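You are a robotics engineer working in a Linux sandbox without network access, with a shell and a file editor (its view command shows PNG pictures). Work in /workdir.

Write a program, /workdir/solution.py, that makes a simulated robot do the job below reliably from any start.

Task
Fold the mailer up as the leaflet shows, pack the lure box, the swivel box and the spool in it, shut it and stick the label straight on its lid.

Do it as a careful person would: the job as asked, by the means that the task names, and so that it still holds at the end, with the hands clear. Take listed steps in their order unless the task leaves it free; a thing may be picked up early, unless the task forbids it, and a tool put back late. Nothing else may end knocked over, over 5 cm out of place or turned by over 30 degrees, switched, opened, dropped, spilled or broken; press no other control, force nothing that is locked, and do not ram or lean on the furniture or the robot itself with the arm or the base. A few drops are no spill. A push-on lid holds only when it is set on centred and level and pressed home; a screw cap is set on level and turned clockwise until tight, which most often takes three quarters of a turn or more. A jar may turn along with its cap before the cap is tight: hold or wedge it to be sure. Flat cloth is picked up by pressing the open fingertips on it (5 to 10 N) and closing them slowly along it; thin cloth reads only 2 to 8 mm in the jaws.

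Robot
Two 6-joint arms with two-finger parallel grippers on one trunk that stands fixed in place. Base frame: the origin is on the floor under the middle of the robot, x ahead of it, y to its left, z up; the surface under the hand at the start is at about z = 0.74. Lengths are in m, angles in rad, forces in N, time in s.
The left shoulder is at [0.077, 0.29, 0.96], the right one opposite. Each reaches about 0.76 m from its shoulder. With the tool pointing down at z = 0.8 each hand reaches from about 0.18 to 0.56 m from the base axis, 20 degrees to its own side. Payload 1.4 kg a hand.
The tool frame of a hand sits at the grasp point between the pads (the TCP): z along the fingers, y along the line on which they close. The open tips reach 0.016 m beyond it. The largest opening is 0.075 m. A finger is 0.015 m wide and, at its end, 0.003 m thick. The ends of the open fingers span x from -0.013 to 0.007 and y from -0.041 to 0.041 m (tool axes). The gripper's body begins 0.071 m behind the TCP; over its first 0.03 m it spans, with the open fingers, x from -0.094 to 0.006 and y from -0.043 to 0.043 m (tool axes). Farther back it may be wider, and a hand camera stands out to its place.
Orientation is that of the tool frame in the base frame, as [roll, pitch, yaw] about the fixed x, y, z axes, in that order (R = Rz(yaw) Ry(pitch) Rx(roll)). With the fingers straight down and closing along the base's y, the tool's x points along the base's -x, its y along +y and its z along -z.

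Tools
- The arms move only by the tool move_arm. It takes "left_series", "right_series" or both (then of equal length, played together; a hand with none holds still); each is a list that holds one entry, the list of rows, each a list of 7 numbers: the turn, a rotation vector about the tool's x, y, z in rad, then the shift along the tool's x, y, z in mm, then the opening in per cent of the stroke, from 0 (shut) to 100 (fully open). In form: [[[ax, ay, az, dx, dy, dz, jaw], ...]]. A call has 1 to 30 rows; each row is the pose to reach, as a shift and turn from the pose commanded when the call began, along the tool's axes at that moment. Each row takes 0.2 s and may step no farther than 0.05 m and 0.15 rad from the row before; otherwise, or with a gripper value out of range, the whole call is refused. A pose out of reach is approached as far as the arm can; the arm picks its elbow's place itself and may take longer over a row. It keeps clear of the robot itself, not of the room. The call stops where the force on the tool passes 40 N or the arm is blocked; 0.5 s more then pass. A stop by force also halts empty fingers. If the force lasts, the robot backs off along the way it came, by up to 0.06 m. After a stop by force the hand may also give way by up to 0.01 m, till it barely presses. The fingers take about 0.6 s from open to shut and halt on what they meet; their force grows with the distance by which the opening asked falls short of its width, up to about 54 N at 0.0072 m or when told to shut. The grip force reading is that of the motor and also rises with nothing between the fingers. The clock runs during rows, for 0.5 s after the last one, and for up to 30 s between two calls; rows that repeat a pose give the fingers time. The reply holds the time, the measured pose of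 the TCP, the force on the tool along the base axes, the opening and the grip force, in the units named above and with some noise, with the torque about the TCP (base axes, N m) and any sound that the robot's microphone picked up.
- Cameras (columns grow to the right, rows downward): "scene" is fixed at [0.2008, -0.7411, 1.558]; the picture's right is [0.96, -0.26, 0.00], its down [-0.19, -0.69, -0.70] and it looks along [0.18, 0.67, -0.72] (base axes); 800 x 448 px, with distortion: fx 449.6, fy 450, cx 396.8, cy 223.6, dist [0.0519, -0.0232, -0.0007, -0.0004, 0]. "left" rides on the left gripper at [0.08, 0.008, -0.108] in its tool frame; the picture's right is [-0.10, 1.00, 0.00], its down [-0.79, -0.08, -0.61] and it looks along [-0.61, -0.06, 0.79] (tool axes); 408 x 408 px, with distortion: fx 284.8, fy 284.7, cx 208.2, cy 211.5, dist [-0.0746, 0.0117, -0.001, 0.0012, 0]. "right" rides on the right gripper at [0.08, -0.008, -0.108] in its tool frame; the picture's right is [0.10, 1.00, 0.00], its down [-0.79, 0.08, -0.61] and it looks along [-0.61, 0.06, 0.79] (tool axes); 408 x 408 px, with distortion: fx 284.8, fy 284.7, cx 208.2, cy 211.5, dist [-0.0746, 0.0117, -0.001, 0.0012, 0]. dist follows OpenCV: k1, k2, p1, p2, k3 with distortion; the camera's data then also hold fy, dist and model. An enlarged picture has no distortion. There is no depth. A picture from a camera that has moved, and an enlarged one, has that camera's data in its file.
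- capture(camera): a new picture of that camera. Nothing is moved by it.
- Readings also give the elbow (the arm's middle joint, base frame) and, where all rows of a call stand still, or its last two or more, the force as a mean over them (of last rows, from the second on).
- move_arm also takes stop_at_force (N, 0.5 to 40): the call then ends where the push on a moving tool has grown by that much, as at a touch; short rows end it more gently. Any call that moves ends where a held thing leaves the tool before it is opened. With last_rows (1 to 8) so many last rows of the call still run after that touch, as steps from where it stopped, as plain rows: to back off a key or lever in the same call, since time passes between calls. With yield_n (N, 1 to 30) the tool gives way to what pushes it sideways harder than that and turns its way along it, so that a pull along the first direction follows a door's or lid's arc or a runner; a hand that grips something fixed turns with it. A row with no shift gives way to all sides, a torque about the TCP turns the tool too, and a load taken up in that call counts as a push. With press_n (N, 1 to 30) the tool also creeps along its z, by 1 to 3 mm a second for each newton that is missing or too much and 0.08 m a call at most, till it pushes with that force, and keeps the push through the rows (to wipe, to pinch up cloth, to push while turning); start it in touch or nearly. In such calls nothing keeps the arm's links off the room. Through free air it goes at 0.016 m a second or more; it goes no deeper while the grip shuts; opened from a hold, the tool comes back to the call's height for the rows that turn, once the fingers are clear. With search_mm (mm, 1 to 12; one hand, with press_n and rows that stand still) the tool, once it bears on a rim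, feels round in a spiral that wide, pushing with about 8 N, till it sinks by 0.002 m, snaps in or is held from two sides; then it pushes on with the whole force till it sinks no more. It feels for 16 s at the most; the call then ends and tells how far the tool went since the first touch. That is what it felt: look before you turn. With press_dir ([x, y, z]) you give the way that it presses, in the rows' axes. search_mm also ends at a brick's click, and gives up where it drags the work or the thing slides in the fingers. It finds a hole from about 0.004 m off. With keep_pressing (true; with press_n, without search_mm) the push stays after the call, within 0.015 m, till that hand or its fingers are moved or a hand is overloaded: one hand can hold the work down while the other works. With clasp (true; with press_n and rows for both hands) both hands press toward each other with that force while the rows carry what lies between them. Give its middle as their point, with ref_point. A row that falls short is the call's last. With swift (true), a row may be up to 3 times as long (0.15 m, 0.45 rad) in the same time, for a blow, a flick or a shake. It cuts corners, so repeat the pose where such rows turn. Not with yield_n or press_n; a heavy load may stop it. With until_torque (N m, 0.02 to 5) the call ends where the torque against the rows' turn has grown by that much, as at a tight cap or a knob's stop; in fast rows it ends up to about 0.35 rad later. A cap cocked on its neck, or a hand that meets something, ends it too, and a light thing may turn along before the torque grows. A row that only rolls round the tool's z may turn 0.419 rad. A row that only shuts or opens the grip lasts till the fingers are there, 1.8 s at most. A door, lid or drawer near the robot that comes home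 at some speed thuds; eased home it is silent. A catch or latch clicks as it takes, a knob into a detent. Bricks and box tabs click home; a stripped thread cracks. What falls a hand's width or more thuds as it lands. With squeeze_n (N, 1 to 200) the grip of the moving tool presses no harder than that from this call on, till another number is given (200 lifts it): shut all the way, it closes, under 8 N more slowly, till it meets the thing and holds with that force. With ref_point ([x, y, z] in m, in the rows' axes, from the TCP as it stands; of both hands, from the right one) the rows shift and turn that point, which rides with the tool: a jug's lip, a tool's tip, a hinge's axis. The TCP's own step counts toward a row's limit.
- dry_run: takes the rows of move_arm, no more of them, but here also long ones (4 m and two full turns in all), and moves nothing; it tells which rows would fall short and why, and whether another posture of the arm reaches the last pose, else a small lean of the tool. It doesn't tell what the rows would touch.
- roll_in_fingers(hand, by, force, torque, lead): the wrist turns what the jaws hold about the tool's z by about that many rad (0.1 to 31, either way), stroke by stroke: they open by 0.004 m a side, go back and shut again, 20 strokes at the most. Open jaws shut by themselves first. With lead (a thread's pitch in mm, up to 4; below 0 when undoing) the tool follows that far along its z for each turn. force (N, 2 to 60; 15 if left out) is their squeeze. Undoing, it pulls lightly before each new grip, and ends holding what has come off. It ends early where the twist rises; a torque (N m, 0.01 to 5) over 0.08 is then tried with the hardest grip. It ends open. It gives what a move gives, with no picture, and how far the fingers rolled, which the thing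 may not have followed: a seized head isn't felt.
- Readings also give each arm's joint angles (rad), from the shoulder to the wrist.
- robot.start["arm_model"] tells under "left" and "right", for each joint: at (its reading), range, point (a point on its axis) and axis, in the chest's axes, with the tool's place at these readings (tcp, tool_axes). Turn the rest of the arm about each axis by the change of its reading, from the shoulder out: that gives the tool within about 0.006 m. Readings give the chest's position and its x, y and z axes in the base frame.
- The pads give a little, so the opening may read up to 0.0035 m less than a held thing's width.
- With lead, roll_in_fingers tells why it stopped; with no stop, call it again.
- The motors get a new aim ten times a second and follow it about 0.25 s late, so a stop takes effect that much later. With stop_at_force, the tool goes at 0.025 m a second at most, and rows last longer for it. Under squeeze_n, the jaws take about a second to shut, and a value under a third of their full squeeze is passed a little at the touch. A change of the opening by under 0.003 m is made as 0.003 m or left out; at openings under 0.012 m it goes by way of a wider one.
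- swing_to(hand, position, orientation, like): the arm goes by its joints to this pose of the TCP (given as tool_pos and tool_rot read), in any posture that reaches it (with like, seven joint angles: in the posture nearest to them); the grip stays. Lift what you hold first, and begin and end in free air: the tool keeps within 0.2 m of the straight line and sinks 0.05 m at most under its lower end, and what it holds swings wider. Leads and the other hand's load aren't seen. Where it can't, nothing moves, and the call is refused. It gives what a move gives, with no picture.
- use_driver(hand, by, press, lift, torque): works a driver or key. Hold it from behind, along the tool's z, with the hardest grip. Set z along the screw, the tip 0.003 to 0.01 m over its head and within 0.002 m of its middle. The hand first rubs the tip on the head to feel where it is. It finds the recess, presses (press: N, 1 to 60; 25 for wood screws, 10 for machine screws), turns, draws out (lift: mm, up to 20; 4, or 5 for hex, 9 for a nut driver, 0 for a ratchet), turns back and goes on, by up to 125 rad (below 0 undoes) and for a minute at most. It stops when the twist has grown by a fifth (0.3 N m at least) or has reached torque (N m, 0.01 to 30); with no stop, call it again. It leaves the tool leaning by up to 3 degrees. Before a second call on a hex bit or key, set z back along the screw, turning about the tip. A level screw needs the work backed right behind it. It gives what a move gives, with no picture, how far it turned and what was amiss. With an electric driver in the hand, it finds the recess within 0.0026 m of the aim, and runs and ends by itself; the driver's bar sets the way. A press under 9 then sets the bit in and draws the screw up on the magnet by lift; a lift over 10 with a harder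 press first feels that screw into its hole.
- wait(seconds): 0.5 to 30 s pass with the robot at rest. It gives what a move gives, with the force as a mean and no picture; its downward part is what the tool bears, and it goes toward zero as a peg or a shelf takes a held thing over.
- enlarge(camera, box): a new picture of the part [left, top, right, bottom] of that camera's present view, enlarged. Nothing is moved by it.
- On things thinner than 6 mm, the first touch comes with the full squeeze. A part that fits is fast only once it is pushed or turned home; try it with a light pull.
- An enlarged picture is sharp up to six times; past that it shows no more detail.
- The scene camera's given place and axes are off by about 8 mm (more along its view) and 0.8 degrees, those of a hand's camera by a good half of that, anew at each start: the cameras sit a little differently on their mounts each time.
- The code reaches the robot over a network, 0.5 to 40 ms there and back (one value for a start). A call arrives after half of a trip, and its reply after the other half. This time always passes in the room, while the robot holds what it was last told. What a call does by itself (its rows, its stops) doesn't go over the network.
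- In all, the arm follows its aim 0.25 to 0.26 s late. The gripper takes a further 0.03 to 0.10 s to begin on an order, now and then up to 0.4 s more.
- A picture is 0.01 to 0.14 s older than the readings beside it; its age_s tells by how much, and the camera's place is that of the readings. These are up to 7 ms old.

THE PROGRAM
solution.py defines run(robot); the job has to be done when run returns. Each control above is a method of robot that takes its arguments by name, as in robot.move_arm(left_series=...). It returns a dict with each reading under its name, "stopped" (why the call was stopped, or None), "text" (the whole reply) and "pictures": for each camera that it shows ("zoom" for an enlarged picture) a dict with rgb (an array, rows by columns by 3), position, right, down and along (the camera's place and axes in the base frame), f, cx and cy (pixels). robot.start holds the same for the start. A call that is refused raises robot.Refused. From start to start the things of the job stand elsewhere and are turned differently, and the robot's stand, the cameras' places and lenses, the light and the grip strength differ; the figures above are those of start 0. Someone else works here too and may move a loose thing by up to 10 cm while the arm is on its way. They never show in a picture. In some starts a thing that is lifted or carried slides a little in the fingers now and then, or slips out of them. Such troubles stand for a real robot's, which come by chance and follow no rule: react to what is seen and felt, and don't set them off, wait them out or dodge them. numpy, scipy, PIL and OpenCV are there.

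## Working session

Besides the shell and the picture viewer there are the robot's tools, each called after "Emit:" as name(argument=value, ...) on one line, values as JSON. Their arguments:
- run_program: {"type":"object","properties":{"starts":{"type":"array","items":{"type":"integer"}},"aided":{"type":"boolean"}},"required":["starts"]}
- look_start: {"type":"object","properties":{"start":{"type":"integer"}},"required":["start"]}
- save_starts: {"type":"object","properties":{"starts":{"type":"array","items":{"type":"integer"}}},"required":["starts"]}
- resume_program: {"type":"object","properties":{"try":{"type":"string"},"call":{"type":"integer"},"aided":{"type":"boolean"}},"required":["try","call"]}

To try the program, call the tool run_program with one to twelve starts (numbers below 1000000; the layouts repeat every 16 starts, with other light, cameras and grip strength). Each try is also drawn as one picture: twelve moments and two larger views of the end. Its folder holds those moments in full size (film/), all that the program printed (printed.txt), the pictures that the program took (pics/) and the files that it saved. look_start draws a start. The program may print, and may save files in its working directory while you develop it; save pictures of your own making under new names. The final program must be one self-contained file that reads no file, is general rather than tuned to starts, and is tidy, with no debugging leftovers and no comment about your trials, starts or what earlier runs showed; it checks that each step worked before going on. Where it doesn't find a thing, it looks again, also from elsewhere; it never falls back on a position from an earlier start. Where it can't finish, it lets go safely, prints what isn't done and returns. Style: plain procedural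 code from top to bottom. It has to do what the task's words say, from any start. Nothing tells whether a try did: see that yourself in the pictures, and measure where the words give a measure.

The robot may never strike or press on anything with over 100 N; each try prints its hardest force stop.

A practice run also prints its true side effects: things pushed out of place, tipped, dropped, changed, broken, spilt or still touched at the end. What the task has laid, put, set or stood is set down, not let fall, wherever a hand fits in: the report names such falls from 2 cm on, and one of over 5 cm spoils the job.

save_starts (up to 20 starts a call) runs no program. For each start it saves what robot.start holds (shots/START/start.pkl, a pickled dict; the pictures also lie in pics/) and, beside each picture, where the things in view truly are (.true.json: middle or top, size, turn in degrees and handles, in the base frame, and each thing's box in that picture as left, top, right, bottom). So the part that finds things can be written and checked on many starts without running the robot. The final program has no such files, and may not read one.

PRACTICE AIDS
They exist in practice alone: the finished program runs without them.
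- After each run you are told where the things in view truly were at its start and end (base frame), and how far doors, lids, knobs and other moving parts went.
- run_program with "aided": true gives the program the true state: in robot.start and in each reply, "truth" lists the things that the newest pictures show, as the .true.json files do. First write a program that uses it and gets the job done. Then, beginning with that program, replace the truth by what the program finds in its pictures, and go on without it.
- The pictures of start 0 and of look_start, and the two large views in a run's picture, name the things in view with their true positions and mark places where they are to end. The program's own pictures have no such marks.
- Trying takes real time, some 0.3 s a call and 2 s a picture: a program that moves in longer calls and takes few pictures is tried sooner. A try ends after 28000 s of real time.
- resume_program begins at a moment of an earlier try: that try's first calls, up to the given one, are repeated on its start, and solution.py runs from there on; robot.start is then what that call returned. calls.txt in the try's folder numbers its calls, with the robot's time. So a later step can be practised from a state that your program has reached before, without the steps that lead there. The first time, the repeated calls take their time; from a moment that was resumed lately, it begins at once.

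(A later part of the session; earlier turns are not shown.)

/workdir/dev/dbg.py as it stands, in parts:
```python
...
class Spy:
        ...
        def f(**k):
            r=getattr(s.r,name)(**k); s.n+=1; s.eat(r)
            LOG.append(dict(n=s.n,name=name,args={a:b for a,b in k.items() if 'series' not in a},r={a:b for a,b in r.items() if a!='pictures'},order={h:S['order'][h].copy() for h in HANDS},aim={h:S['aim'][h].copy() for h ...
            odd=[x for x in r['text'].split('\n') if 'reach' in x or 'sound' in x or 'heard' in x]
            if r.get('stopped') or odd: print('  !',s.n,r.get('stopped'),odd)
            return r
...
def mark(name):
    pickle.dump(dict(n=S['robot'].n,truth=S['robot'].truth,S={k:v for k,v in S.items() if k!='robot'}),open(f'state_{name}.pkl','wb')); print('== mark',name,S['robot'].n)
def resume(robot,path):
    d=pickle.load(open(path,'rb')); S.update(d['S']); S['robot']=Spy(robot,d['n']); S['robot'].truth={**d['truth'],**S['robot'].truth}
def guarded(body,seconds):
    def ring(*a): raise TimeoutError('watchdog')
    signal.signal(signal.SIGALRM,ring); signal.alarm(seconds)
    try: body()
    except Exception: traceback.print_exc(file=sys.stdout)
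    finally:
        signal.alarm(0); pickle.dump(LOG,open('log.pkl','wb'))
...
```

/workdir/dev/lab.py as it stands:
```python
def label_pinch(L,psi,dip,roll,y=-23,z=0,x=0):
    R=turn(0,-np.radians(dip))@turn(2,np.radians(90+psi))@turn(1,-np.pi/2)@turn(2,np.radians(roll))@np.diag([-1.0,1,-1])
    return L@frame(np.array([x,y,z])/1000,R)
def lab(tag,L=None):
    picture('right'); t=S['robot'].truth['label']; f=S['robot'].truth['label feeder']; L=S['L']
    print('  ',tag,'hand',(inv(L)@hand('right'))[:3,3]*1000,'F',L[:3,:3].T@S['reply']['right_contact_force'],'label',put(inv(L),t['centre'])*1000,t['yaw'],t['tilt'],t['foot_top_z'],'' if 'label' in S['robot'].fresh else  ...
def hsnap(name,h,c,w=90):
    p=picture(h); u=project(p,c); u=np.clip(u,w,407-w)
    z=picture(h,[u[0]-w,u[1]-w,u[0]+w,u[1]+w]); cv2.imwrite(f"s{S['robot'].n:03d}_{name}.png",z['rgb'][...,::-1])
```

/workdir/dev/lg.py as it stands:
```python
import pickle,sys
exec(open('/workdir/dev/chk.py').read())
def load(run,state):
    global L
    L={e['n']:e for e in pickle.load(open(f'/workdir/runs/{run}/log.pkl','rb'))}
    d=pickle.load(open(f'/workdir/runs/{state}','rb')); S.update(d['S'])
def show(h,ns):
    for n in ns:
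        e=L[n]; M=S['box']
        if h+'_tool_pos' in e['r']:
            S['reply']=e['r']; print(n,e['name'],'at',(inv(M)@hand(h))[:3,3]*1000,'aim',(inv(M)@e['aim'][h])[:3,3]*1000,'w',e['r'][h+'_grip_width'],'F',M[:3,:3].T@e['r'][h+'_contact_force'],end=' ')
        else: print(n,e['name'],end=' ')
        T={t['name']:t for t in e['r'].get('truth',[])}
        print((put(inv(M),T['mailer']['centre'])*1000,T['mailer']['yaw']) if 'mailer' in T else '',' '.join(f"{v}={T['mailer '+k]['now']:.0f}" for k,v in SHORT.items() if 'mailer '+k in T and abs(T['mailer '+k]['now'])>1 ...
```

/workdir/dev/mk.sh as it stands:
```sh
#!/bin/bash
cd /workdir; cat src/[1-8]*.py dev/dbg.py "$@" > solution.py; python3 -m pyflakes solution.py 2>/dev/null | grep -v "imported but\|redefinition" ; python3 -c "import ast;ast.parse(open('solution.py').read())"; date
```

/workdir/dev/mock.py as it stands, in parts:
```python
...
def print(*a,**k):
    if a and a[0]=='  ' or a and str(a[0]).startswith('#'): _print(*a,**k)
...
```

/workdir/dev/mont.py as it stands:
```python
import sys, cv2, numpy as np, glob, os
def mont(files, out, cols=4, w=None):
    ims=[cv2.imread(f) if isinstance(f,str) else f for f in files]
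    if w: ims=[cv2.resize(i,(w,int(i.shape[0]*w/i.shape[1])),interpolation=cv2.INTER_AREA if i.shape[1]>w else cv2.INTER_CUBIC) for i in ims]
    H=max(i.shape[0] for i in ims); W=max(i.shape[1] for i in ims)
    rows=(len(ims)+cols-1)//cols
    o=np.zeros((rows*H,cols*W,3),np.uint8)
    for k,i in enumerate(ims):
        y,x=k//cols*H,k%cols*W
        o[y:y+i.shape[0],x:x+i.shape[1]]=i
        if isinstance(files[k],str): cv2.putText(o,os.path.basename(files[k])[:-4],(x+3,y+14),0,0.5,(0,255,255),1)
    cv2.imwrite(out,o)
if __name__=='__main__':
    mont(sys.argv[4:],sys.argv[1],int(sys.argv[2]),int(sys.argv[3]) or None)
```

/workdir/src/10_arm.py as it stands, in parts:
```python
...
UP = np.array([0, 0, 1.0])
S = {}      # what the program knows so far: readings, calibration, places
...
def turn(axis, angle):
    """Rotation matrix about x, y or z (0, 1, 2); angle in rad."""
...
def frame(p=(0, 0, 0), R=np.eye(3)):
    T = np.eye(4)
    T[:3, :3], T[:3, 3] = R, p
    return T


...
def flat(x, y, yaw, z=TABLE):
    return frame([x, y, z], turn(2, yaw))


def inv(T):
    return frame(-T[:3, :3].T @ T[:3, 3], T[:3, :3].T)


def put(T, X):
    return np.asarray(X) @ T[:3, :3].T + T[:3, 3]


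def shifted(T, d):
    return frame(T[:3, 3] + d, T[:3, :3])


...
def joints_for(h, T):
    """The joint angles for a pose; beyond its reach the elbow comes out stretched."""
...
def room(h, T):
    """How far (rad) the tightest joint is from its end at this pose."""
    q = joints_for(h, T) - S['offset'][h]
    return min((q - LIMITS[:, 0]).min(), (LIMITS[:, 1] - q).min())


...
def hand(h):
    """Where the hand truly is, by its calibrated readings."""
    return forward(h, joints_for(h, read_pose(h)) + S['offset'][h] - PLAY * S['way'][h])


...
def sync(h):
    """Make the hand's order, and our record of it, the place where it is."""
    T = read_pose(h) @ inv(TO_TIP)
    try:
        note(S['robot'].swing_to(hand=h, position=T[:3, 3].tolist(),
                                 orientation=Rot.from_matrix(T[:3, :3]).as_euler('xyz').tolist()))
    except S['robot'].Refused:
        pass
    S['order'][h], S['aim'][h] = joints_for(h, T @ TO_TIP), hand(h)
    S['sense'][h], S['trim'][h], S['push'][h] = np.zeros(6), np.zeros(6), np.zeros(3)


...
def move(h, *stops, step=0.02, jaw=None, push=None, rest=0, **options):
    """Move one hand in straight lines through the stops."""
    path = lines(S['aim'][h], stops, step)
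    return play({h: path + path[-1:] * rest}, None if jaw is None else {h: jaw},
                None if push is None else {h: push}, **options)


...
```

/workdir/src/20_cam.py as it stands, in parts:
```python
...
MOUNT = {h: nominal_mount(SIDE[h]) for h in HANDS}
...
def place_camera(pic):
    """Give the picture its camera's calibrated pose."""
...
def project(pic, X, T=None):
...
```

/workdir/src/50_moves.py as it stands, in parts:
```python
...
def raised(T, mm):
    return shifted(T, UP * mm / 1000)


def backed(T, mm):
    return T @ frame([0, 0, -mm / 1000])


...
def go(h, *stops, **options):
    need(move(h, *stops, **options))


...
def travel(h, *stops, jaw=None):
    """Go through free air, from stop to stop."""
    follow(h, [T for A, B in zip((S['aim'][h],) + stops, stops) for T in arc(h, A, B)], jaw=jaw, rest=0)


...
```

Emit:
resume_program(try="053_start0", call=256, aided=true)

```text
start 0: the program ran to its end; ended at 475 s after 44 calls; force stops 1, the hardest at 40 N; side effects: post label is still touched; picture: runs/054_start0/film.png
truly, at the start (base frame, m): mailer middle [0.403, -0.021, 0.741], turned -100.0 degrees; lure box middle [0.64, 0.154, 0.748], turned 14.0 degrees; mailer inside top [0.407, -0.022, 0.743], turned -100.0 degrees; swivel box middle [0.357, 0.381, 0.748], turned -87.0 degrees; spool middle [0.608, 0.283, 0.748], turned -90.0 degrees; label middle [0.443, -0.424, 0.815], turned -69.0 degrees; mailer left front ear middle [0.34, 0.102, 0.741], turned to -0.0 degrees (shut 90.0, open 0.0); mailer right front ear middle [0.303, -0.116, 0.741], turned to -0.0 degrees (shut 90.0, open 0.0); mailer front wall middle [0.32, -0.007, 0.741], turned to -0.0 degrees (shut 90.0, open 0.0); mailer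 left outer wall middle [0.425, 0.107, 0.741], turned to -0.0 degrees (shut 90.0, open 0.0); mailer left wall top middle [0.432, 0.147, 0.741], turned to 0.0 degrees (shut 90.0, open 0.0); mailer left inner wall middle [0.438, 0.185, 0.741], turned to 0.0 degrees (shut 90.0, open 0.0); mailer right outer wall middle [0.381, -0.149, 0.741], turned to -0.0 degrees (shut 90.0, open 0.0); mailer right wall top middle [0.374, -0.188, 0.741], turned to 0.0 degrees (shut 90.0, open 0.0); mailer right inner wall middle [0.368, -0.227, 0.741], turned to 0.0 degrees (shut 90.0, open 0.0); mailer left back ear middle [0.503, 0.074, 0.741], turned to 0.0 degrees (shut 90.0, open 0.0)
truly, at the end (base frame, m): lure box middle [0.645, 0.169, 0.748], turned -1.0 degrees; swivel box middle [0.357, 0.381, 0.748], turned -87.0 degrees; spool middle [0.608, 0.283, 0.748], turned -90.0 degrees; label middle [0.444, -0.421, 0.826], turned -69.0 degrees; label feeder middle [0.49, -0.406, 0.777], turned -69.0 degrees; mailer left wall top middle [0.431, 0.084, 0.815], turned to 81.4 degrees (shut 90.0, open 0.0); mailer left outer wall middle [0.431, 0.087, 0.778], turned to 89.7 degrees (shut 90.0, open 0.0); mailer left inner wall middle [0.432, 0.08, 0.78], turned to 98.0 degrees (shut 90.0, open 0.0); mailer left lid wing middle [0.436, 0.074, 0.786], turned to 95.2 degrees (shut 90.0, open 0.0); mailer lid middle [0.444, -0.005, 0.812], turned to 91.5 degrees (shut 90.0, open 0.0); mailer front wall middle [0.396, -0.012, 0.778], turned to 89.3 degrees (shut 90.0, open 0.0); mailer back wall middle [0.49, 0.001, 0.778], turned to 91.0 degrees (shut 90.0, open 0.0); mailer right wall top middle [0.455, -0.095, 0.815], turned to 81.2 degrees (shut 90.0, open 0.0); mailer right outer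 wall middle [0.456, -0.098, 0.778], turned to 89.7 degrees (shut 90.0, open 0.0)
truly, parts that move: mailer left front ear turns from 90 (shut) to 0 (open) degrees: -0 at the start, -0 to -0 on the way, -0 at the end; mailer right front ear turns from 90 (shut) to 0 (open) degrees: -0 at the start, -0 to -0 on the way, -0 at the end; mailer front wall turns from 90 (shut) to 0 (open) degrees: -0 at the start, -0 to 89.3 on the way, 89.3 at the end; mailer left outer wall turns from 90 (shut) to 0 (open) degrees: -0 at the start, -0 to 89.7 on the way, 89.7 at the end; mailer left wall top turns from 90 (shut) to 0 (open) degrees: 0 at the start, 0 to 81.4 on the way, 81.4 at the end; mailer left inner wall turns from 90 (shut) to 0 (open) degrees: 0 at the start, 0 to 98 on the way, 98 at the end; mailer right outer wall turns from 90 (shut) to 0 (open) degrees: -0 at the start, -0 to 89.7 on the way, 89.7 at the end; mailer right wall top turns from 90 (shut) to 0 (open) degrees: 0 at the start, 0 to 81.2 on the way, 81.2 at the end
 [1.4 3.3 4.7] label [-3.7  3.   7. ] -69.0 0 [0.815, 0.828]  feeder [ -2.7  53.  -38. ] 0 0.0003
   pull 10 hand [  0.6 -27.9   0.2] F [-0.9  6.   4.7] label [-3.7  3.   7. ] -69.0 0 [0.815, 0.828]  feeder [ -2.7  53.  -38. ] 0 0.0003
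   back hand [ -1.2 -24.5   2.2] F [-2.8 -4.  -1.4] label [-3.7  3.   7. ] -69.0 0 [0.815, 0.828]  feeder [ -2.7  53.  -38. ] 0 0.0003
40.97452151626397
   dip 50 hand [ -2.4 -25.3   3.6] F [ 2.  -0.1 -6.2] label [-3.7  3.   9. ] -69.0 0 [0.815, 0.833]  feeder [ -2.7  53.  -38. ] 0 0.0003
      5 N hand [ -1.5 -26.3   4.1] F [-1.8  2.2 -8.9] label [-3.7  3.   9. ] -69.0 0 [0.815, 0.833]  feeder [ -2.7  53.  -38. ] 0 0.0003
30.29920345200701
   dip 65 hand [ -2.4 -24.8   5.1] F [-5.  -4.8 -2.2] label [-4.6  3.4 11. ] -69.0 0 [0.815, 0.836]  feeder [ -2.7  53.  -38. ] 0 0.0003
      5 N hand [ -2.  -25.7   7.4] F [ 0.4 -1.1 -8.6] label [-4.6  3.4 11. ] -69.0 0 [0.815, 0.836]  feeder [ -2.7  53.  -38. ] 0 0.0003
17.096430458329873
   dip 80 hand [ -2.  -23.9  10.1] F [-4.7 -6.  -3.6] label [-5.5  3.7 11. ] -69.0 0 [0.815, 0.838]  feeder [ -2.7  53.  -38. ] 0 0.0003
      5 N hand [ -2.  -24.   12.9] F [-0.3 -1.8 -7.2] label [-5.5  3.7 11. ] -69.0 0 [0.815, 0.838]  feeder [ -2.7  53.  -38. ] 0 0.0003
-0.3045146821582495
  ! 285 stopped in row 6 (right hand): the force on the tool passed its limit at 40 N (the readings are from after the stop); the commanded pose is now the measured one []
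   dip 95 hand [  3.4 -22.4   9.2] F [ 0.5 -2.1  2.9] label [-5.2  4.7 11. ] -69.0 0 [0.815, 0.838]  feeder [ -2.7  53.  -38. ] 0 0.0003
  ! 288 None ['right hand out of reach, approached as far as the arm can: row 1 (row 1: joint 4 at its end (1 is at the shoulder); short by 0.005 m and 0.017 rad)']
      5 N hand [  4.2 -22.8   8.9] F [-0.4 -1.9  1.5] label [-5.2  4.7 11. ] -69.0 0 [0.815, 0.838]  feeder [ -2.7  53.  -38. ] 0 0.0003
-24.0695136407398
  ! 293 None ['right hand out of reach, approached as far as the arm can: row 1 (row 1: joint 4 at its end (1 is at the shoulder); short by 0.005 m and 0.07 rad)']
   dip 110 hand [  5.6 -22.9   8.3] F [-1.2 -1.1  2.2] label [-5.2  4.7 11. ] -69.0 0 [0.815, 0.838]  feeder [ -2.7  53.  -38. ] 0 0.0003
  ! 296 None ['right hand out of reach, approached as far as the arm can: row 1 (row 1: joint 4 at its end (1 is at the shoulder); short by 0.005 m and 0.07 rad)']
      5 N hand [  5.9 -22.6   8.2] F [-0.6  0.3  2.4] label [-5.2  4.7 11. ] -69.0 0 [0.815, 0.838]  feeder [ -2.7  53.  -38. ] 0 0.0003
```

```bash
cd /workdir; head -4 runs/054_start0/printed.txt; python3 dev/mont.py v/m.png 3 480 runs/054_start0/s*dip65.png runs/054_start0/s*dip80.png runs/054_start0/s*dip110.png
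```

```text
   pull 2 hand [ -0.5 -26.1   1.3] F [-0.3  0.6  2.7] label [-3.7  3.   7. ] -69.0 0 [0.815, 0.828]  feeder [ -2.7  53.  -38. ] 0 0.0003
   pull 4 hand [ -0.1 -26.7   1. ] F [2.3 1.  4.5] label [-3.7  3.   7. ] -69.0 0 [0.815, 0.828]  feeder [ -2.7  53.  -38. ] 0 0.0003
   pull 7 hand [  0.4 -27.3   0.6] F [1.4 3.3 4.7] label [-3.7  3.   7. ] -69.0 0 [0.815, 0.828]  feeder [ -2.7  53.  -38. ] 0 0.0003
   pull 10 hand [  0.6 -27.9   0.2] F [-0.9  6.   4.7] label [-3.7  3.   7. ] -69.0 0 [0.815, 0.828]  feeder [ -2.7  53.  -38. ] 0 0.0003
```

View /workdir/v/m.png

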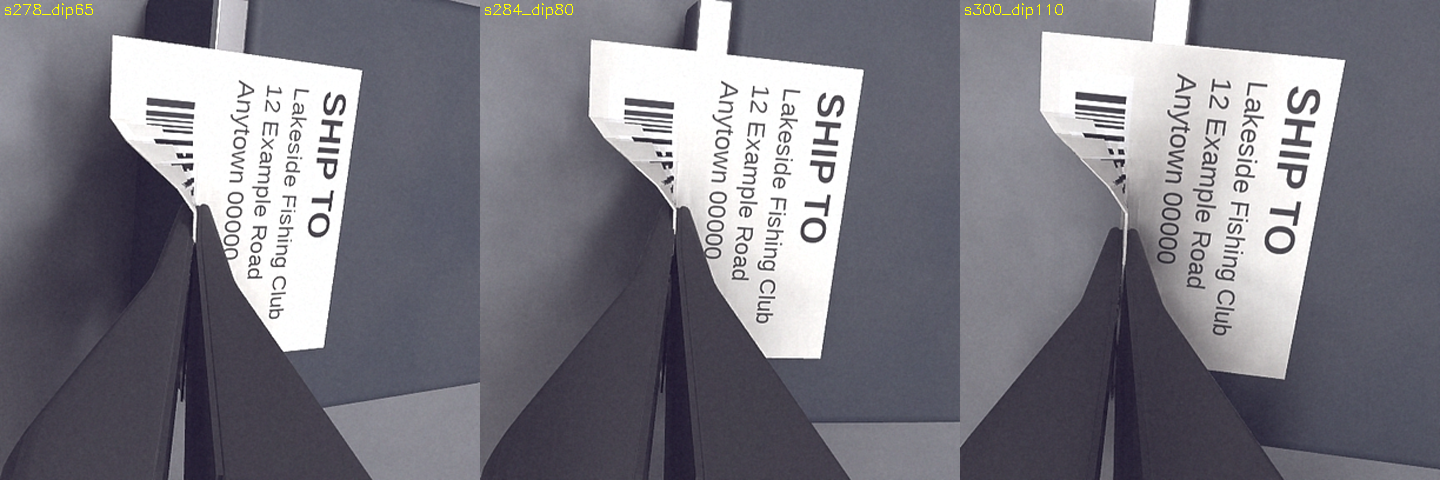

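```bash
cd /workdir; cat > dev/e30.py <<'E'
def run(robot):
    def body():
        resume(robot,'/workdir/runs/051_start0/state_S.pkl'); h='right'
        L=S['L']=flat(0.443,-0.424,np.radians(-69),0.815)@frame([0.0,-0.002,0]); R=L[:3,:3]
        A=(10,8,-90); T=label_pinch(L,*A,y=-20,z=1); print(np.degrees(room(h,T)),np.degrees(room(h,backed(T,30))))
        travel(h,raised(backed(T,25),30),jaw=35); go(h,backed(T,28),T,step=0.01,rest=1)
        hsnap('at',h,T[:3,3]); lab('at')
        go(h,T,jaw=0,rest=4); lab('shut'); hsnap('shut',h,T[:3,3]); mark('pinched')
        for d in (5,10,20,30,40):
            move(h,shifted(T,R@[0,-d/1000,0]),step=0.003,rest=2); lab(f'pull {d}')
        hsnap('pulled',h,T[:3,3])
    guarded(body,600)
E
dev/mk.sh dev/lab.py dev/e30.py; python3 - <<'E'
exec(open('/workdir/dev/chk.py').read()); exec(open('/workdir/dev/lab.py').read())
L=flat(0.443,-0.424,np.radians(-69),0.815)
for dip in (0,8,15):
  for roll in (90,-90):
    print(dip,roll,[(psi,round(np.degrees(min(room('right',label_pinch(L,psi,dip,roll,y=y)) for y in(-20,-60))))) for psi in (-40,-20,0,10,20,40)])
E
```

```text
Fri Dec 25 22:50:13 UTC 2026
0 90 [(-40, -62), (-20, -61), (0, -46), (10, -37), (20, -26), (40, -26)]
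0 -90 [(-40, -56), (-20, -40), (0, -23), (10, -15), (20, -29), (40, -62)]
8 90 [(-40, -54), (-20, -48), (0, -17), (10, -25), (20, -48), (40, -12)]
8 -90 [(-40, -46), (-20, -21), (0, 10), (10, 7), (20, 6), (40, -32)]
15 90 [(-40, -44), (-20, -33), (0, -7), (10, -36), (20, -49), (40, -11)]
15 -90 [(-40, -34), (-20, -3), (0, 19), (10, 13), (20, 12), (40, -17)]
```

```bash
cd /workdir; sed -i 's/A=(10,8,-90)/A=(3,10,-90)/' dev/e30.py; dev/mk.sh dev/lab.py dev/e30.py
```

```text
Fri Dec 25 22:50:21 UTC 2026
```

Emit:
resume_program(try="051_start0", call=246, aided=true)

```text
start 0: the program ran to its end; ended at 463 s after 21 calls; force stops 0; side effects: post label feed is still touched; post label is still touched; picture: runs/055_start0/film.png
truly, at the start (base frame, m): mailer middle [0.403, -0.021, 0.741], turned -100.0 degrees; lure box middle [0.64, 0.154, 0.748], turned 14.0 degrees; mailer inside top [0.407, -0.022, 0.743], turned -100.0 degrees; swivel box middle [0.357, 0.381, 0.748], turned -87.0 degrees; spool middle [0.608, 0.283, 0.748], turned -90.0 degrees; label middle [0.443, -0.424, 0.815], turned -69.0 degrees; mailer left front ear middle [0.34, 0.102, 0.741], turned to -0.0 degrees (shut 90.0, open 0.0); mailer right front ear middle [0.303, -0.116, 0.741], turned to -0.0 degrees (shut 90.0, open 0.0); mailer front wall middle [0.32, -0.007, 0.741], turned to -0.0 degrees (shut 90.0, open 0.0); mailer left outer wall middle [0.425, 0.107, 0.741], turned to -0.0 degrees (shut 90.0, open 0.0); mailer left wall top middle [0.432, 0.147, 0.741], turned to 0.0 degrees (shut 90.0, open 0.0); mailer left inner wall middle [0.438, 0.185, 0.741], turned to 0.0 degrees (shut 90.0, open 0.0); mailer right outer wall middle [0.381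, -0.149, 0.741], turned to -0.0 degrees (shut 90.0, open 0.0); mailer right wall top middle [0.374, -0.188, 0.741], turned to 0.0 degrees (shut 90.0, open 0.0); mailer right inner wall middle [0.368, -0.227, 0.741], turned to 0.0 degrees (shut 90.0, open 0.0); mailer left back ear middle [0.503, 0.074, 0.741], turned to 0.0 degrees (shut 90.0, open 0.0)
truly, at the end (base frame, m): lure box middle [0.645, 0.169, 0.748], turned -1.0 degrees; swivel box middle [0.357, 0.381, 0.748], turned -87.0 degrees; spool middle [0.608, 0.283, 0.748], turned -90.0 degrees; label middle [0.419, -0.433, 0.816], turned -69.0 degrees; label feeder middle [0.465, -0.416, 0.777], turned -69.0 degrees; mailer left wall top middle [0.431, 0.084, 0.815], turned to 81.4 degrees (shut 90.0, open 0.0); mailer left outer wall middle [0.431, 0.087, 0.778], turned to 89.7 degrees (shut 90.0, open 0.0); mailer left inner wall middle [0.432, 0.08, 0.78], turned to 98.0 degrees (shut 90.0, open 0.0); mailer left lid wing middle [0.436, 0.074, 0.786], turned to 95.2 degrees (shut 90.0, open 0.0); mailer lid middle [0.444, -0.005, 0.812], turned to 91.5 degrees (shut 90.0, open 0.0); mailer front wall middle [0.396, -0.012, 0.778], turned to 89.3 degrees (shut 90.0, open 0.0); mailer back wall middle [0.49, 0.001, 0.778], turned to 91.0 degrees (shut 90.0, open 0.0); mailer right outer wall middle [0.456, -0.098, 0.778], turned to 89.7 degrees (shut 90.0, open 0.0); mailer right wall top middle [0.455, -0.095, 0.815], turned to 81.2 degrees (shut 90.0, open 0.0)
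truly, parts that move: mailer left front ear turns from 90 (shut) to 0 (open) degrees: -0 at the start, -0 to -0 on the way, -0 at the end; mailer right front ear turns from 90 (shut) to 0 (open) degrees: -0 at the start, -0 to -0 on the way, -0 at the end; mailer front wall turns from 90 (shut) to 0 (open) degrees: -0 at the start, -0 to 89.3 on the way, 89.3 at the end; mailer left outer wall turns from 90 (shut) to 0 (open) degrees: -0 at the start, -0 to 89.7 on the way, 89.7 at the end; mailer left wall top turns from 90 (shut) to 0 (open) degrees: 0 at the start, 0 to 81.4 on the way, 81.4 at the end; mailer left inner wall turns from 90 (shut) to 0 (open) degrees: 0 at the start, 0 to 98 on the way, 98 at the end; mailer right outer wall turns from 90 (shut) to 0 (open) degrees: -0 at the start, -0 to 89.7 on the way, 89.7 at the end; mailer right wall top turns from 90 (shut) to 0 (open) degrees: 0 at the start, 0 to 81.2 on the way, 81.2 at the end
19.842085432614148 15.682434658537113
   at hand [  0.2 -19.1  -0.5] F [-1.3 -3.1  3.6] label [0. 2. 0.] -69.0 0 [0.815, 0.816]  feeder [  0.   52.3 -38. ] 0 0.0259
   shut hand [  0.8 -19.1  -2.3] F [-1.9 -3.1  1.1] label [0. 2. 1.] -69.0 0 [0.815, 0.816]  feeder [  0.   52.3 -38. ] 0 0.0035
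== mark pinched 255
   pull 5 hand [  2.9 -20.1  -1.8] F [ 2.8  8.8 -1.7] label [0. 2. 1.] -69.0 0 [0.815, 0.816]  feeder [  0.   52.3 -38. ] 0 0.0035
   pull 10 hand [  2.6 -20.9  -2.1] F [ 2.3 11.9 -1. ] label [0. 2. 1.] -69.0 0 [0.815, 0.816]  feeder [  0.   52.3 -38. ] 0 0.0035
   pull 20 hand [  2.9 -27.2  -2.7] F [ 1.1 14.3  0.1] label [ 0.1 -3.4  1. ] -69.0 0 [0.815, 0.817]  feeder [ -0.2  46.  -38. ] 0 0.0035
   pull 30 hand [  2.9 -37.9  -2.7] F [ 1.2 13.2 -0.1] label [  0.2 -14.2   1. ] -69.0 0 [0.815, 0.817]  feeder [  0.3  36.2 -38. ] 0 0.0035
   pull 40 hand [  2.7 -48.   -3. ] F [ 1.1 14.7  0.5] label [ -0.2 -23.6   1. ] -69.0 0 [0.815, 0.817]  feeder [  0.4  25.4 -38. ] 0 0.0035
```

```bash
cd /workdir; python3 dev/mont.py v/m.png 3 480 runs/055_start0/s*.png
```

```text
(no output)
```

View /workdir/v/m.png

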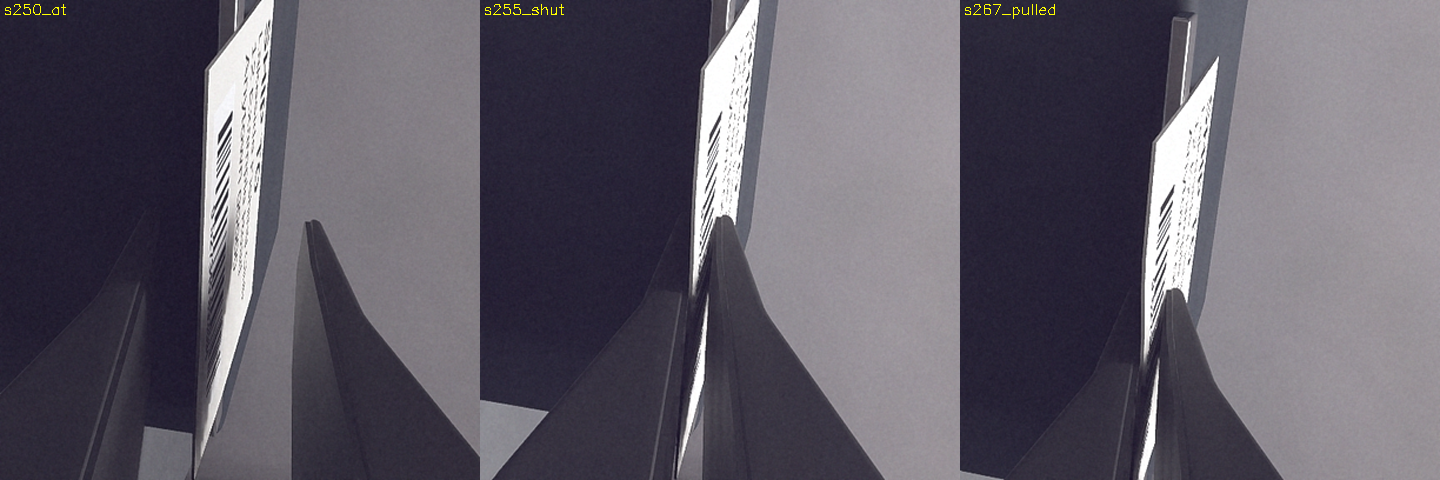

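```bash
cd /workdir; cat > /tmp/d.py <<'E'
exec(open('/workdir/dev/lg.py').read())
load('052_start0','051_start0/state_S.pkl')
def getpic(e,cam):
    pic=list(e['pics'].values())[0]; axes = Rot.from_matrix(np.c_[pic['right'], pic['down'], pic['along']]).as_matrix()
    pic = dict(pic, camera=cam, given=frame(pic['position'], axes)); pic['q']=joints_for(cam, pic['given'] @ inv(MOUNT[cam])); return place_camera(pic)
Lb=flat(0.443,-0.424,np.radians(-69),0.8153)
out=[]
for run,ns in (('052_start0',None),('053_start0',[250]),('055_start0',[250])):
    load(run,'051_start0/state_S.pkl')
    for n,e in L.items():
        if e['name']=='enlarge' and e['args']['camera']=='right' and (ns is None or n in ns):
            p=getpic(e,'right'); im=p['rgb'][...,::-1].copy()
            g=p['rgb'].astype(float).mean(2)
            C=np.array([[-38,-33,0],[38,-33,0],[38,33,0],[-38,33,0]])/1000
            cv2.polylines(im,[project(p,put(Lb,C)).astype(np.int32)],True,(0,0,255),1)
            for y in (-22,-11,0):
                cv2.polylines(im,[project(p,put(Lb,np.array([[-55,y,0],[55,y,0]])/1000)).astype(np.int32)],True,(0,255,0),1)
            out.append(cv2.resize(im,(500,500))); print(run,n,im.shape)
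cv2.imwrite('v/m.png',np.vstack([np.hstack(out[:3]),np.hstack(out[3:]+[out[0]*0])]))
E
python3 /tmp/d.py
```

```text
052_start0 249 (408, 408, 3)
052_start0 252 (408, 408, 3)
052_start0 255 (408, 408, 3)
053_start0 250 (408, 408, 3)
055_start0 250 (408, 408, 3)
```

View /workdir/v/m.png

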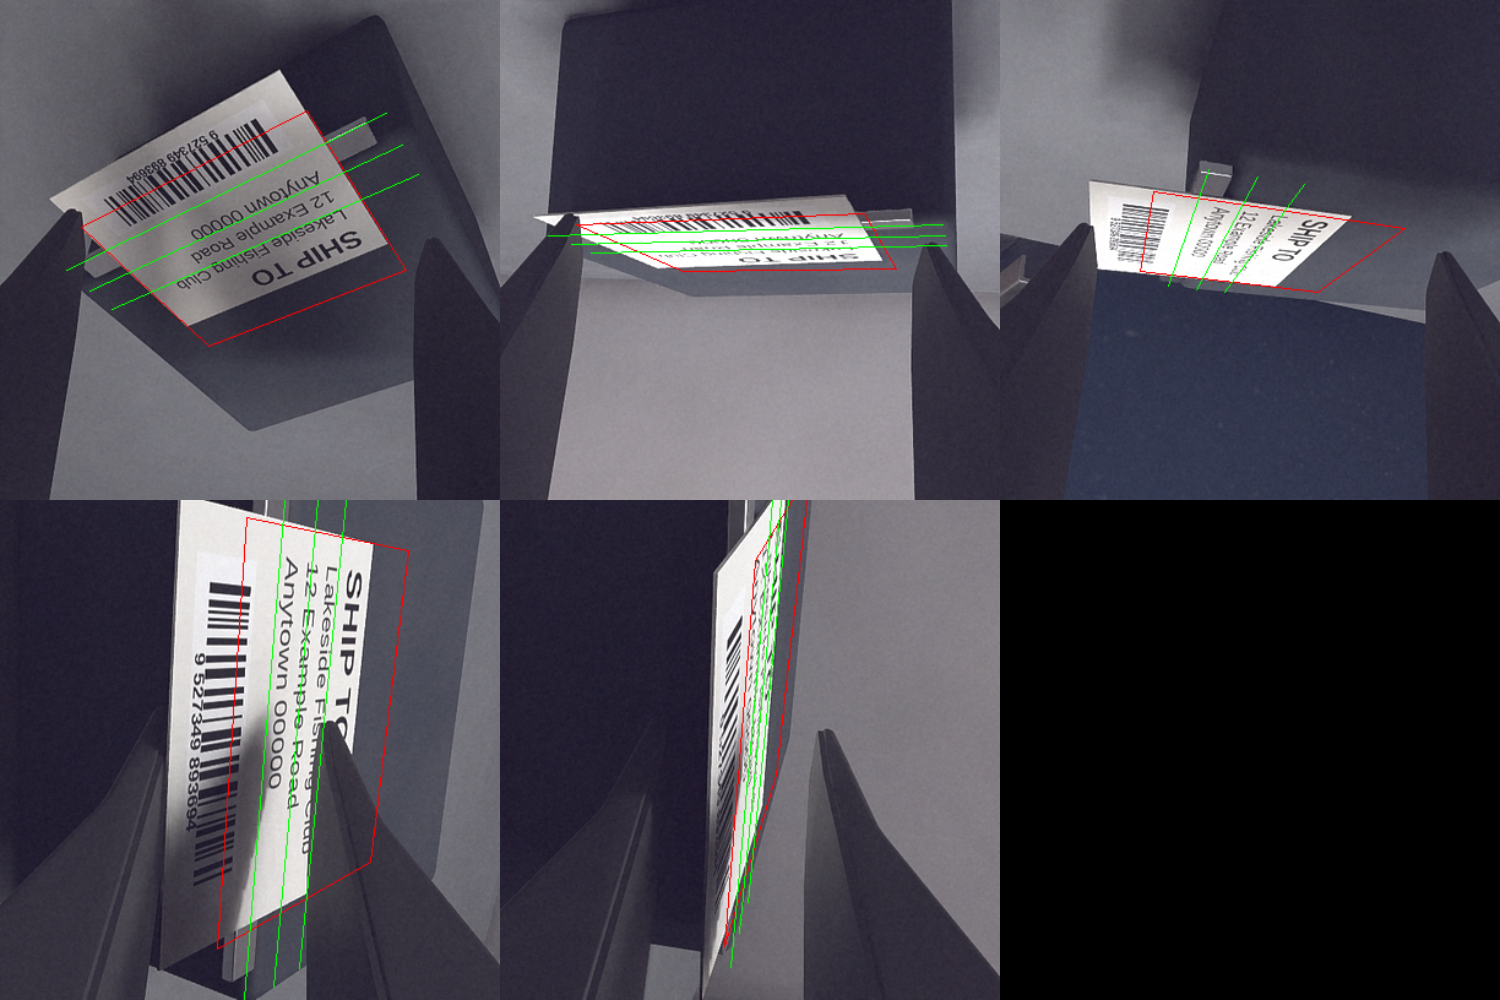

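```bash
cd /workdir; cat > dev/e30.py <<'E'
def run(robot):
    def body():
        resume(robot,'/workdir/runs/051_start0/state_S.pkl'); h='right'
        L=S['L']=flat(0.443,-0.424,np.radians(-69),0.815)@frame([-0.002,-0.017,0]); R=L[:3,:3]
        A=(22,35,-90); T=label_pinch(L,*A,y=-21,z=5); print(np.degrees(room(h,T)),np.degrees(room(h,backed(T,30))))
        travel(h,raised(backed(T,35),20),jaw=35); go(h,backed(T,28),T,step=0.01,rest=1)
        hsnap('at',h,T[:3,3]); lab('at')
        go(h,T,jaw=0,rest=4); lab('shut'); hsnap('shut',h,T[:3,3]); mark('pinched')
        for d in (5,10,15,20,30,45):
            move(h,shifted(T,R@[0,-0.4*d/1000,d/1000]),step=0.003,rest=2); lab(f'pull {d}')
            if d in (10,20,45): hsnap('pulled',h,S['aim'][h][:3,3],120)
        mark('lifted')
    guarded(body,600)
E
dev/mk.sh dev/lab.py dev/e30.py
```

```text
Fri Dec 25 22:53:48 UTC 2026
```

Emit:
resume_program(try="051_start0", call=246, aided=true)

```text
start 0: the program ran to its end; ended at 462 s after 27 calls; force stops 0; side effects: post label is still touched; picture: runs/056_start0/film.png
truly, at the start (base frame, m): mailer middle [0.403, -0.021, 0.741], turned -100.0 degrees; lure box middle [0.64, 0.154, 0.748], turned 14.0 degrees; mailer inside top [0.407, -0.022, 0.743], turned -100.0 degrees; swivel box middle [0.357, 0.381, 0.748], turned -87.0 degrees; spool middle [0.608, 0.283, 0.748], turned -90.0 degrees; label middle [0.443, -0.424, 0.815], turned -69.0 degrees; mailer left front ear middle [0.34, 0.102, 0.741], turned to -0.0 degrees (shut 90.0, open 0.0); mailer right front ear middle [0.303, -0.116, 0.741], turned to -0.0 degrees (shut 90.0, open 0.0); mailer front wall middle [0.32, -0.007, 0.741], turned to -0.0 degrees (shut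 90.0, open 0.0); mailer left outer wall middle [0.425, 0.107, 0.741], turned to -0.0 degrees (shut 90.0, open 0.0); mailer left wall top middle [0.432, 0.147, 0.741], turned to 0.0 degrees (shut 90.0, open 0.0); mailer left inner wall middle [0.438, 0.185, 0.741], turned to 0.0 degrees (shut 90.0, open 0.0); mailer right outer wall middle [0.381, -0.149, 0.741], turned to -0.0 degrees (shut 90.0, open 0.0); mailer right wall top middle [0.374, -0.188, 0.741], turned to 0.0 degrees (shut 90.0, open 0.0); mailer right inner wall middle [0.368, -0.227, 0.741], turned to 0.0 degrees (shut 90.0, open 0.0); mailer left back ear middle [0.503, 0.074, 0.741], turned to 0.0 degrees (shut 90.0, open 0.0)
truly, at the end (base frame, m): lure box middle [0.645, 0.169, 0.748], turned -1.0 degrees; swivel box middle [0.357, 0.381, 0.748], turned -87.0 degrees; spool middle [0.608, 0.283, 0.748], turned -90.0 degrees; label middle [0.426, -0.43, 0.823], turned -69.0 degrees; label feeder middle [0.472, -0.414, 0.777], turned -69.0 degrees; mailer left wall top middle [0.431, 0.084, 0.815], turned to 81.4 degrees (shut 90.0, open 0.0); mailer left outer wall middle [0.431, 0.087, 0.778], turned to 89.7 degrees (shut 90.0, open 0.0); mailer left inner wall middle [0.432, 0.08, 0.78], turned to 98.0 degrees (shut 90.0, open 0.0); mailer left lid wing middle [0.436, 0.074, 0.786], turned to 95.2 degrees (shut 90.0, open 0.0); mailer lid middle [0.444, -0.005, 0.812], turned to 91.5 degrees (shut 90.0, open 0.0); mailer front wall middle [0.396, -0.012, 0.778], turned to 89.3 degrees (shut 90.0, open 0.0); mailer back wall middle [0.49, 0.001, 0.778], turned to 91.0 degrees (shut 90.0, open 0.0); mailer right wall top middle [0.455, -0.095, 0.815], turned to 81.2 degrees (shut 90.0, open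 0.0); mailer right outer wall middle [0.456, -0.098, 0.778], turned to 89.7 degrees (shut 90.0, open 0.0)
truly, parts that move: mailer left front ear turns from 90 (shut) to 0 (open) degrees: -0 at the start, -0 to -0 on the way, -0 at the end; mailer right front ear turns from 90 (shut) to 0 (open) degrees: -0 at the start, -0 to -0 on the way, -0 at the end; mailer front wall turns from 90 (shut) to 0 (open) degrees: -0 at the start, -0 to 89.3 on the way, 89.3 at the end; mailer left outer wall turns from 90 (shut) to 0 (open) degrees: -0 at the start, -0 to 89.7 on the way, 89.7 at the end; mailer left wall top turns from 90 (shut) to 0 (open) degrees: 0 at the start, 0 to 81.4 on the way, 81.4 at the end; mailer left inner wall turns from 90 (shut) to 0 (open) degrees: 0 at the start, 0 to 98 on the way, 98 at the end; mailer right outer wall turns from 90 (shut) to 0 (open) degrees: -0 at the start, -0 to 89.7 on the way, 89.7 at the end; mailer right wall top turns from 90 (shut) to 0 (open) degrees: 0 at the start, 0 to 81.2 on the way, 81.2 at the end
32.18914254766433 32.74395327580862
   at hand [ -0.9 -20.5   4.2] F [ 0.1 -1.7  2.2] label [ 2. 17.  0.] -69.0 0 [0.815, 0.816]  feeder [  2.   67.3 -38. ] 0 0.0259
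   shut hand [ -1.3 -20.7   8.1] F [-0.5 -4.   4.6] label [ 1.1 17.4  6. ] -69.0 0 [0.815, 0.828]  feeder [  2.   67.3 -38. ] 0 0.0002
== mark pinched 255
   pull 5 hand [ -0.5 -22.3   9.5] F [ 1.9  2.1 -3.9] label [ 1.1 17.4  6. ] -69.0 0 [0.815, 0.828]  feeder [  2.   67.3 -38. ] 0 0.0002
   pull 10 hand [  0.1 -22.5  10. ] F [ 3.8  4.5 -5.3] label [ 1.1 17.4  7. ] -69.0 0 [0.815, 0.828]  feeder [  2.   67.3 -38. ] 0 0.0002
   pull 15 hand [  0.3 -23.   10.2] F [ 1.4  5.5 -6.9] label [ 1.1 17.4  7. ] -69.0 0 [0.815, 0.828]  feeder [  2.   67.3 -38. ] 0 0.0002
   pull 20 hand [  0.3 -23.5  10.8] F [ 0.2  7.1 -9.4] label [ 1.1 17.4  7. ] -69.0 0 [0.815, 0.828]  feeder [  2.   67.3 -38. ] 0 0.0002
   pull 30 hand [  0.2 -26.5  11.6] F [  0.6  10.2 -13.3] label [ 1.3 15.1  7. ] -69.0 0 [0.815, 0.829]  feeder [  1.9  64.2 -38. ] 0 0.0002
   pull 45 hand [ -0.9 -40.7  13.6] F [  1.2   7.3 -14.8] label [ 1.5 -1.   8. ] -69.0 0 [0.815, 0.831]  feeder [  3.4  48.6 -38. ] 0 0.0002
== mark lifted 273
```

```bash
cd /workdir; cat runs/056_start0/printed.txt | head -5; python3 dev/mont.py v/m.png 5 320 runs/056_start0/s*.png
```

```text
32.18914254766433 32.74395327580862
   at hand [ -0.9 -20.5   4.2] F [ 0.1 -1.7  2.2] label [ 2. 17.  0.] -69.0 0 [0.815, 0.816]  feeder [  2.   67.3 -38. ] 0 0.0259
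   shut hand [ -1.3 -20.7   8.1] F [-0.5 -4.   4.6] label [ 1.1 17.4  6. ] -69.0 0 [0.815, 0.828]  feeder [  2.   67.3 -38. ] 0 0.0002
== mark pinched 255
   pull 5 hand [ -0.5 -22.3   9.5] F [ 1.9  2.1 -3.9] label [ 1.1 17.4  6. ] -69.0 0 [0.815, 0.828]  feeder [  2.   67.3 -38. ] 0 0.0002
```

View /workdir/v/m.png

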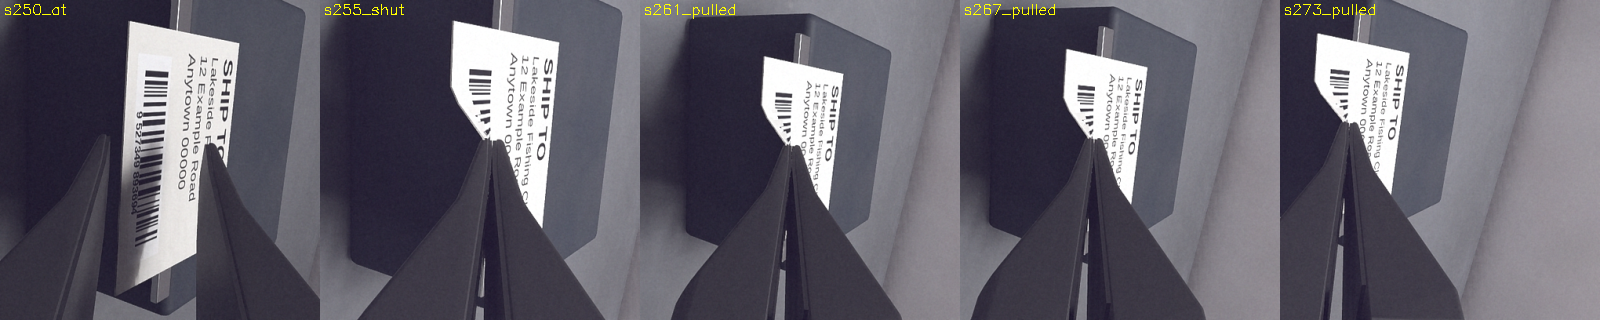

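```bash
cd /workdir; cat > dev/e31.py <<'E'
def run(robot):
    def body():
        resume(robot,'/workdir/runs/056_start0/state_pinched.pkl'); h='right'
        L=S['L']; R=L[:3,:3]; T=hand(h); T=frame(T[:3,3],S['aim'][h][:3,:3]); go(h,T)
        def rot(ax,a): return frame(T[:3,3],R@turn(ax,np.radians(a))@R.T@T[:3,:3])
        def free(): 
            t=S['robot'].truth['label']; f=S['robot'].truth['label feeder']; return abs(np.linalg.norm(np.subtract(t['centre'],f['centre'])[:2])-0.0503)>0.003 or abs(t['tilt']-f['tilt'])>3 or t['foot_top_z'][0]>0.817 and f['tilt']==0
        for ax,a in ((1,6),(1,14),(1,-6),(1,-14),(2,8),(2,-8)):
            move(h,rot(ax,a),push=3*UP,rest=2); lab(f'rot {ax} {a}'); print('       ',R.T@S['reply']['right_wrist_torque']*100)
            if abs(a)>10: hsnap('rot',h,T[:3,3],120)
            if free(): return
        for F in ([7,0,0],[-7,0,0],[0,7,0],[0,7,8],[0,0,-8],[0,2,12],[0,3,16],[0,3,20],[0,3,25],[0,3,30]):
            move(h,T,push=R@F,rest=3); lab(f'F {F}')
            if free(): break
        hsnap('end',h,hand(h)[:3,3],120)
    guarded(body,600)
E
dev/mk.sh dev/lab.py dev/e31.py
```

```text
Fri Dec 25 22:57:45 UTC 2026
```

Emit:
resume_program(try="056_start0", call=255, aided=true)

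```text
start 0: the program ran to its end; ended at 459 s after 13 calls; force stops 0; side effects: post label is still touched; picture: runs/057_start0/film.png
truly, at the start (base frame, m): mailer middle [0.403, -0.021, 0.741], turned -100.0 degrees; lure box middle [0.64, 0.154, 0.748], turned 14.0 degrees; mailer inside top [0.407, -0.022, 0.743], turned -100.0 degrees; swivel box middle [0.357, 0.381, 0.748], turned -87.0 degrees; spool middle [0.608, 0.283, 0.748], turned -90.0 degrees; label middle [0.443, -0.424, 0.815], turned -69.0 degrees; mailer left front ear middle [0.34, 0.102, 0.741], turned to -0.0 degrees (shut 90.0, open 0.0); mailer right front ear middle [0.303, -0.116, 0.741], turned to -0.0 degrees (shut 90.0, open 0.0); mailer front wall middle [0.32, -0.007, 0.741], turned to -0.0 degrees (shut 90.0, open 0.0); mailer left outer wall middle [0.425, 0.107, 0.741], turned to -0.0 degrees (shut 90.0, open 0.0); mailer left wall top middle [0.432, 0.147, 0.741], turned to 0.0 degrees (shut 90.0, open 0.0); mailer left inner wall middle [0.438, 0.185, 0.741], turned to 0.0 degrees (shut 90.0, open 0.0); mailer right outer wall middle [0.381, -0.149, 0.741], turned to -0.0 degrees (shut 90.0, open 0.0); mailer right wall top middle [0.374, -0.188, 0.741], turned to 0.0 degrees (shut 90.0, open 0.0); mailer right inner wall middle [0.368, -0.227, 0.741], turned to 0.0 degrees (shut 90.0, open 0.0); mailer left back ear middle [0.503, 0.074, 0.741], turned to 0.0 degrees (shut 90.0, open 0.0)
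truly, at the end (base frame, m): lure box middle [0.645, 0.169, 0.748], turned -1.0 degrees; swivel box middle [0.357, 0.381, 0.748], turned -87.0 degrees; spool middle [0.608, 0.283, 0.748], turned -90.0 degrees; label middle [0.448, -0.422, 0.832], turned -68.0 degrees; label feeder middle [0.488, -0.405, 0.777], turned -70.0 degrees; mailer left wall top middle [0.431, 0.084, 0.815], turned to 81.4 degrees (shut 90.0, open 0.0); mailer left outer wall middle [0.431, 0.087, 0.778], turned to 89.7 degrees (shut 90.0, open 0.0); mailer left inner wall middle [0.432, 0.08, 0.78], turned to 98.0 degrees (shut 90.0, open 0.0); mailer left lid wing middle [0.436, 0.074, 0.786], turned to 95.2 degrees (shut 90.0, open 0.0); mailer lid middle [0.444, -0.005, 0.812], turned to 91.5 degrees (shut 90.0, open 0.0); mailer front wall middle [0.396, -0.012, 0.778], turned to 89.3 degrees (shut 90.0, open 0.0); mailer back wall middle [0.49, 0.001, 0.778], turned to 91.0 degrees (shut 90.0, open 0.0); mailer right wall top middle [0.455, -0.095, 0.815], turned to 81.2 degrees (shut 90.0, open 0.0); mailer right outer wall middle [0.456, -0.098, 0.778], turned to 89.7 degrees (shut 90.0, open 0.0)
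truly, parts that move: mailer left front ear turns from 90 (shut) to 0 (open) degrees: -0 at the start, -0 to -0 on the way, -0 at the end; mailer right front ear turns from 90 (shut) to 0 (open) degrees: -0 at the start, -0 to -0 on the way, -0 at the end; mailer front wall turns from 90 (shut) to 0 (open) degrees: -0 at the start, -0 to 89.3 on the way, 89.3 at the end; mailer left outer wall turns from 90 (shut) to 0 (open) degrees: -0 at the start, -0 to 89.7 on the way, 89.7 at the end; mailer left wall top turns from 90 (shut) to 0 (open) degrees: 0 at the start, 0 to 81.4 on the way, 81.4 at the end; mailer left inner wall turns from 90 (shut) to 0 (open) degrees: 0 at the start, 0 to 98 on the way, 98 at the end; mailer right outer wall turns from 90 (shut) to 0 (open) degrees: -0 at the start, -0 to 89.7 on the way, 89.7 at the end; mailer right wall top turns from 90 (shut) to 0 (open) degrees: 0 at the start, 0 to 81.2 on the way, 81.2 at the end
   rot 1 6 hand [ -0.7 -22.1  11.8] F [-5.6 -3.5 -3.7] label [ 2. 17.  7.] -69.0 0 [0.815, 0.829]  feeder [  2.   67.3 -37. ] 0 0.0003
        [ -2.6 -79.3  -2. ]
   rot 1 14 hand [  5.8 -22.1  14.2] F [-7.8 -4.2  3.7] label [ 8.7 17.7 10. ] -69.0 5 [0.817, 0.834]  feeder [  5.2  67.2 -32. ] 5 0.0003
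        [  -5.2 -116.9  -10. ]
   rot 1 -6 hand [ -3.2 -21.5  10. ] F [ 6.3  0.2 -5.2] label [-0.6 15.8  7. ] -70.0 0 [0.815, 0.829]  feeder [  1.3  65.5 -38. ] 0 0.0002
        [ 1.4 45.5 -9. ]
   rot 1 -14 hand [ -0.4 -15.8  19.3] F [ 3.3  0.  -1.3] label [ 1.9 22.4 17. ] -68.0 11 [0.817, 0.847]  feeder [  0.4  65.8 -38. ] 0 0.0002
        [-1.6  7.  -8. ]
```

```bash
cd /workdir; cat runs/057_start0/printed.txt | head -14; python3 dev/mont.py v/m.png 5 320 runs/057_start0/s*.png
```

```text
   rot 1 6 hand [ -0.7 -22.1  11.8] F [-5.6 -3.5 -3.7] label [ 2. 17.  7.] -69.0 0 [0.815, 0.829]  feeder [  2.   67.3 -37. ] 0 0.0003
        [ -2.6 -79.3  -2. ]
   rot 1 14 hand [  5.8 -22.1  14.2] F [-7.8 -4.2  3.7] label [ 8.7 17.7 10. ] -69.0 5 [0.817, 0.834]  feeder [  5.2  67.2 -32. ] 5 0.0003
        [  -5.2 -116.9  -10. ]
   rot 1 -6 hand [ -3.2 -21.5  10. ] F [ 6.3  0.2 -5.2] label [-0.6 15.8  7. ] -70.0 0 [0.815, 0.829]  feeder [  1.3  65.5 -38. ] 0 0.0002
        [ 1.4 45.5 -9. ]
   rot 1 -14 hand [ -0.4 -15.8  19.3] F [ 3.3  0.  -1.3] label [ 1.9 22.4 17. ] -68.0 11 [0.817, 0.847]  feeder [  0.4  65.8 -38. ] 0 0.0002
        [-1.6  7.  -8. ]
```

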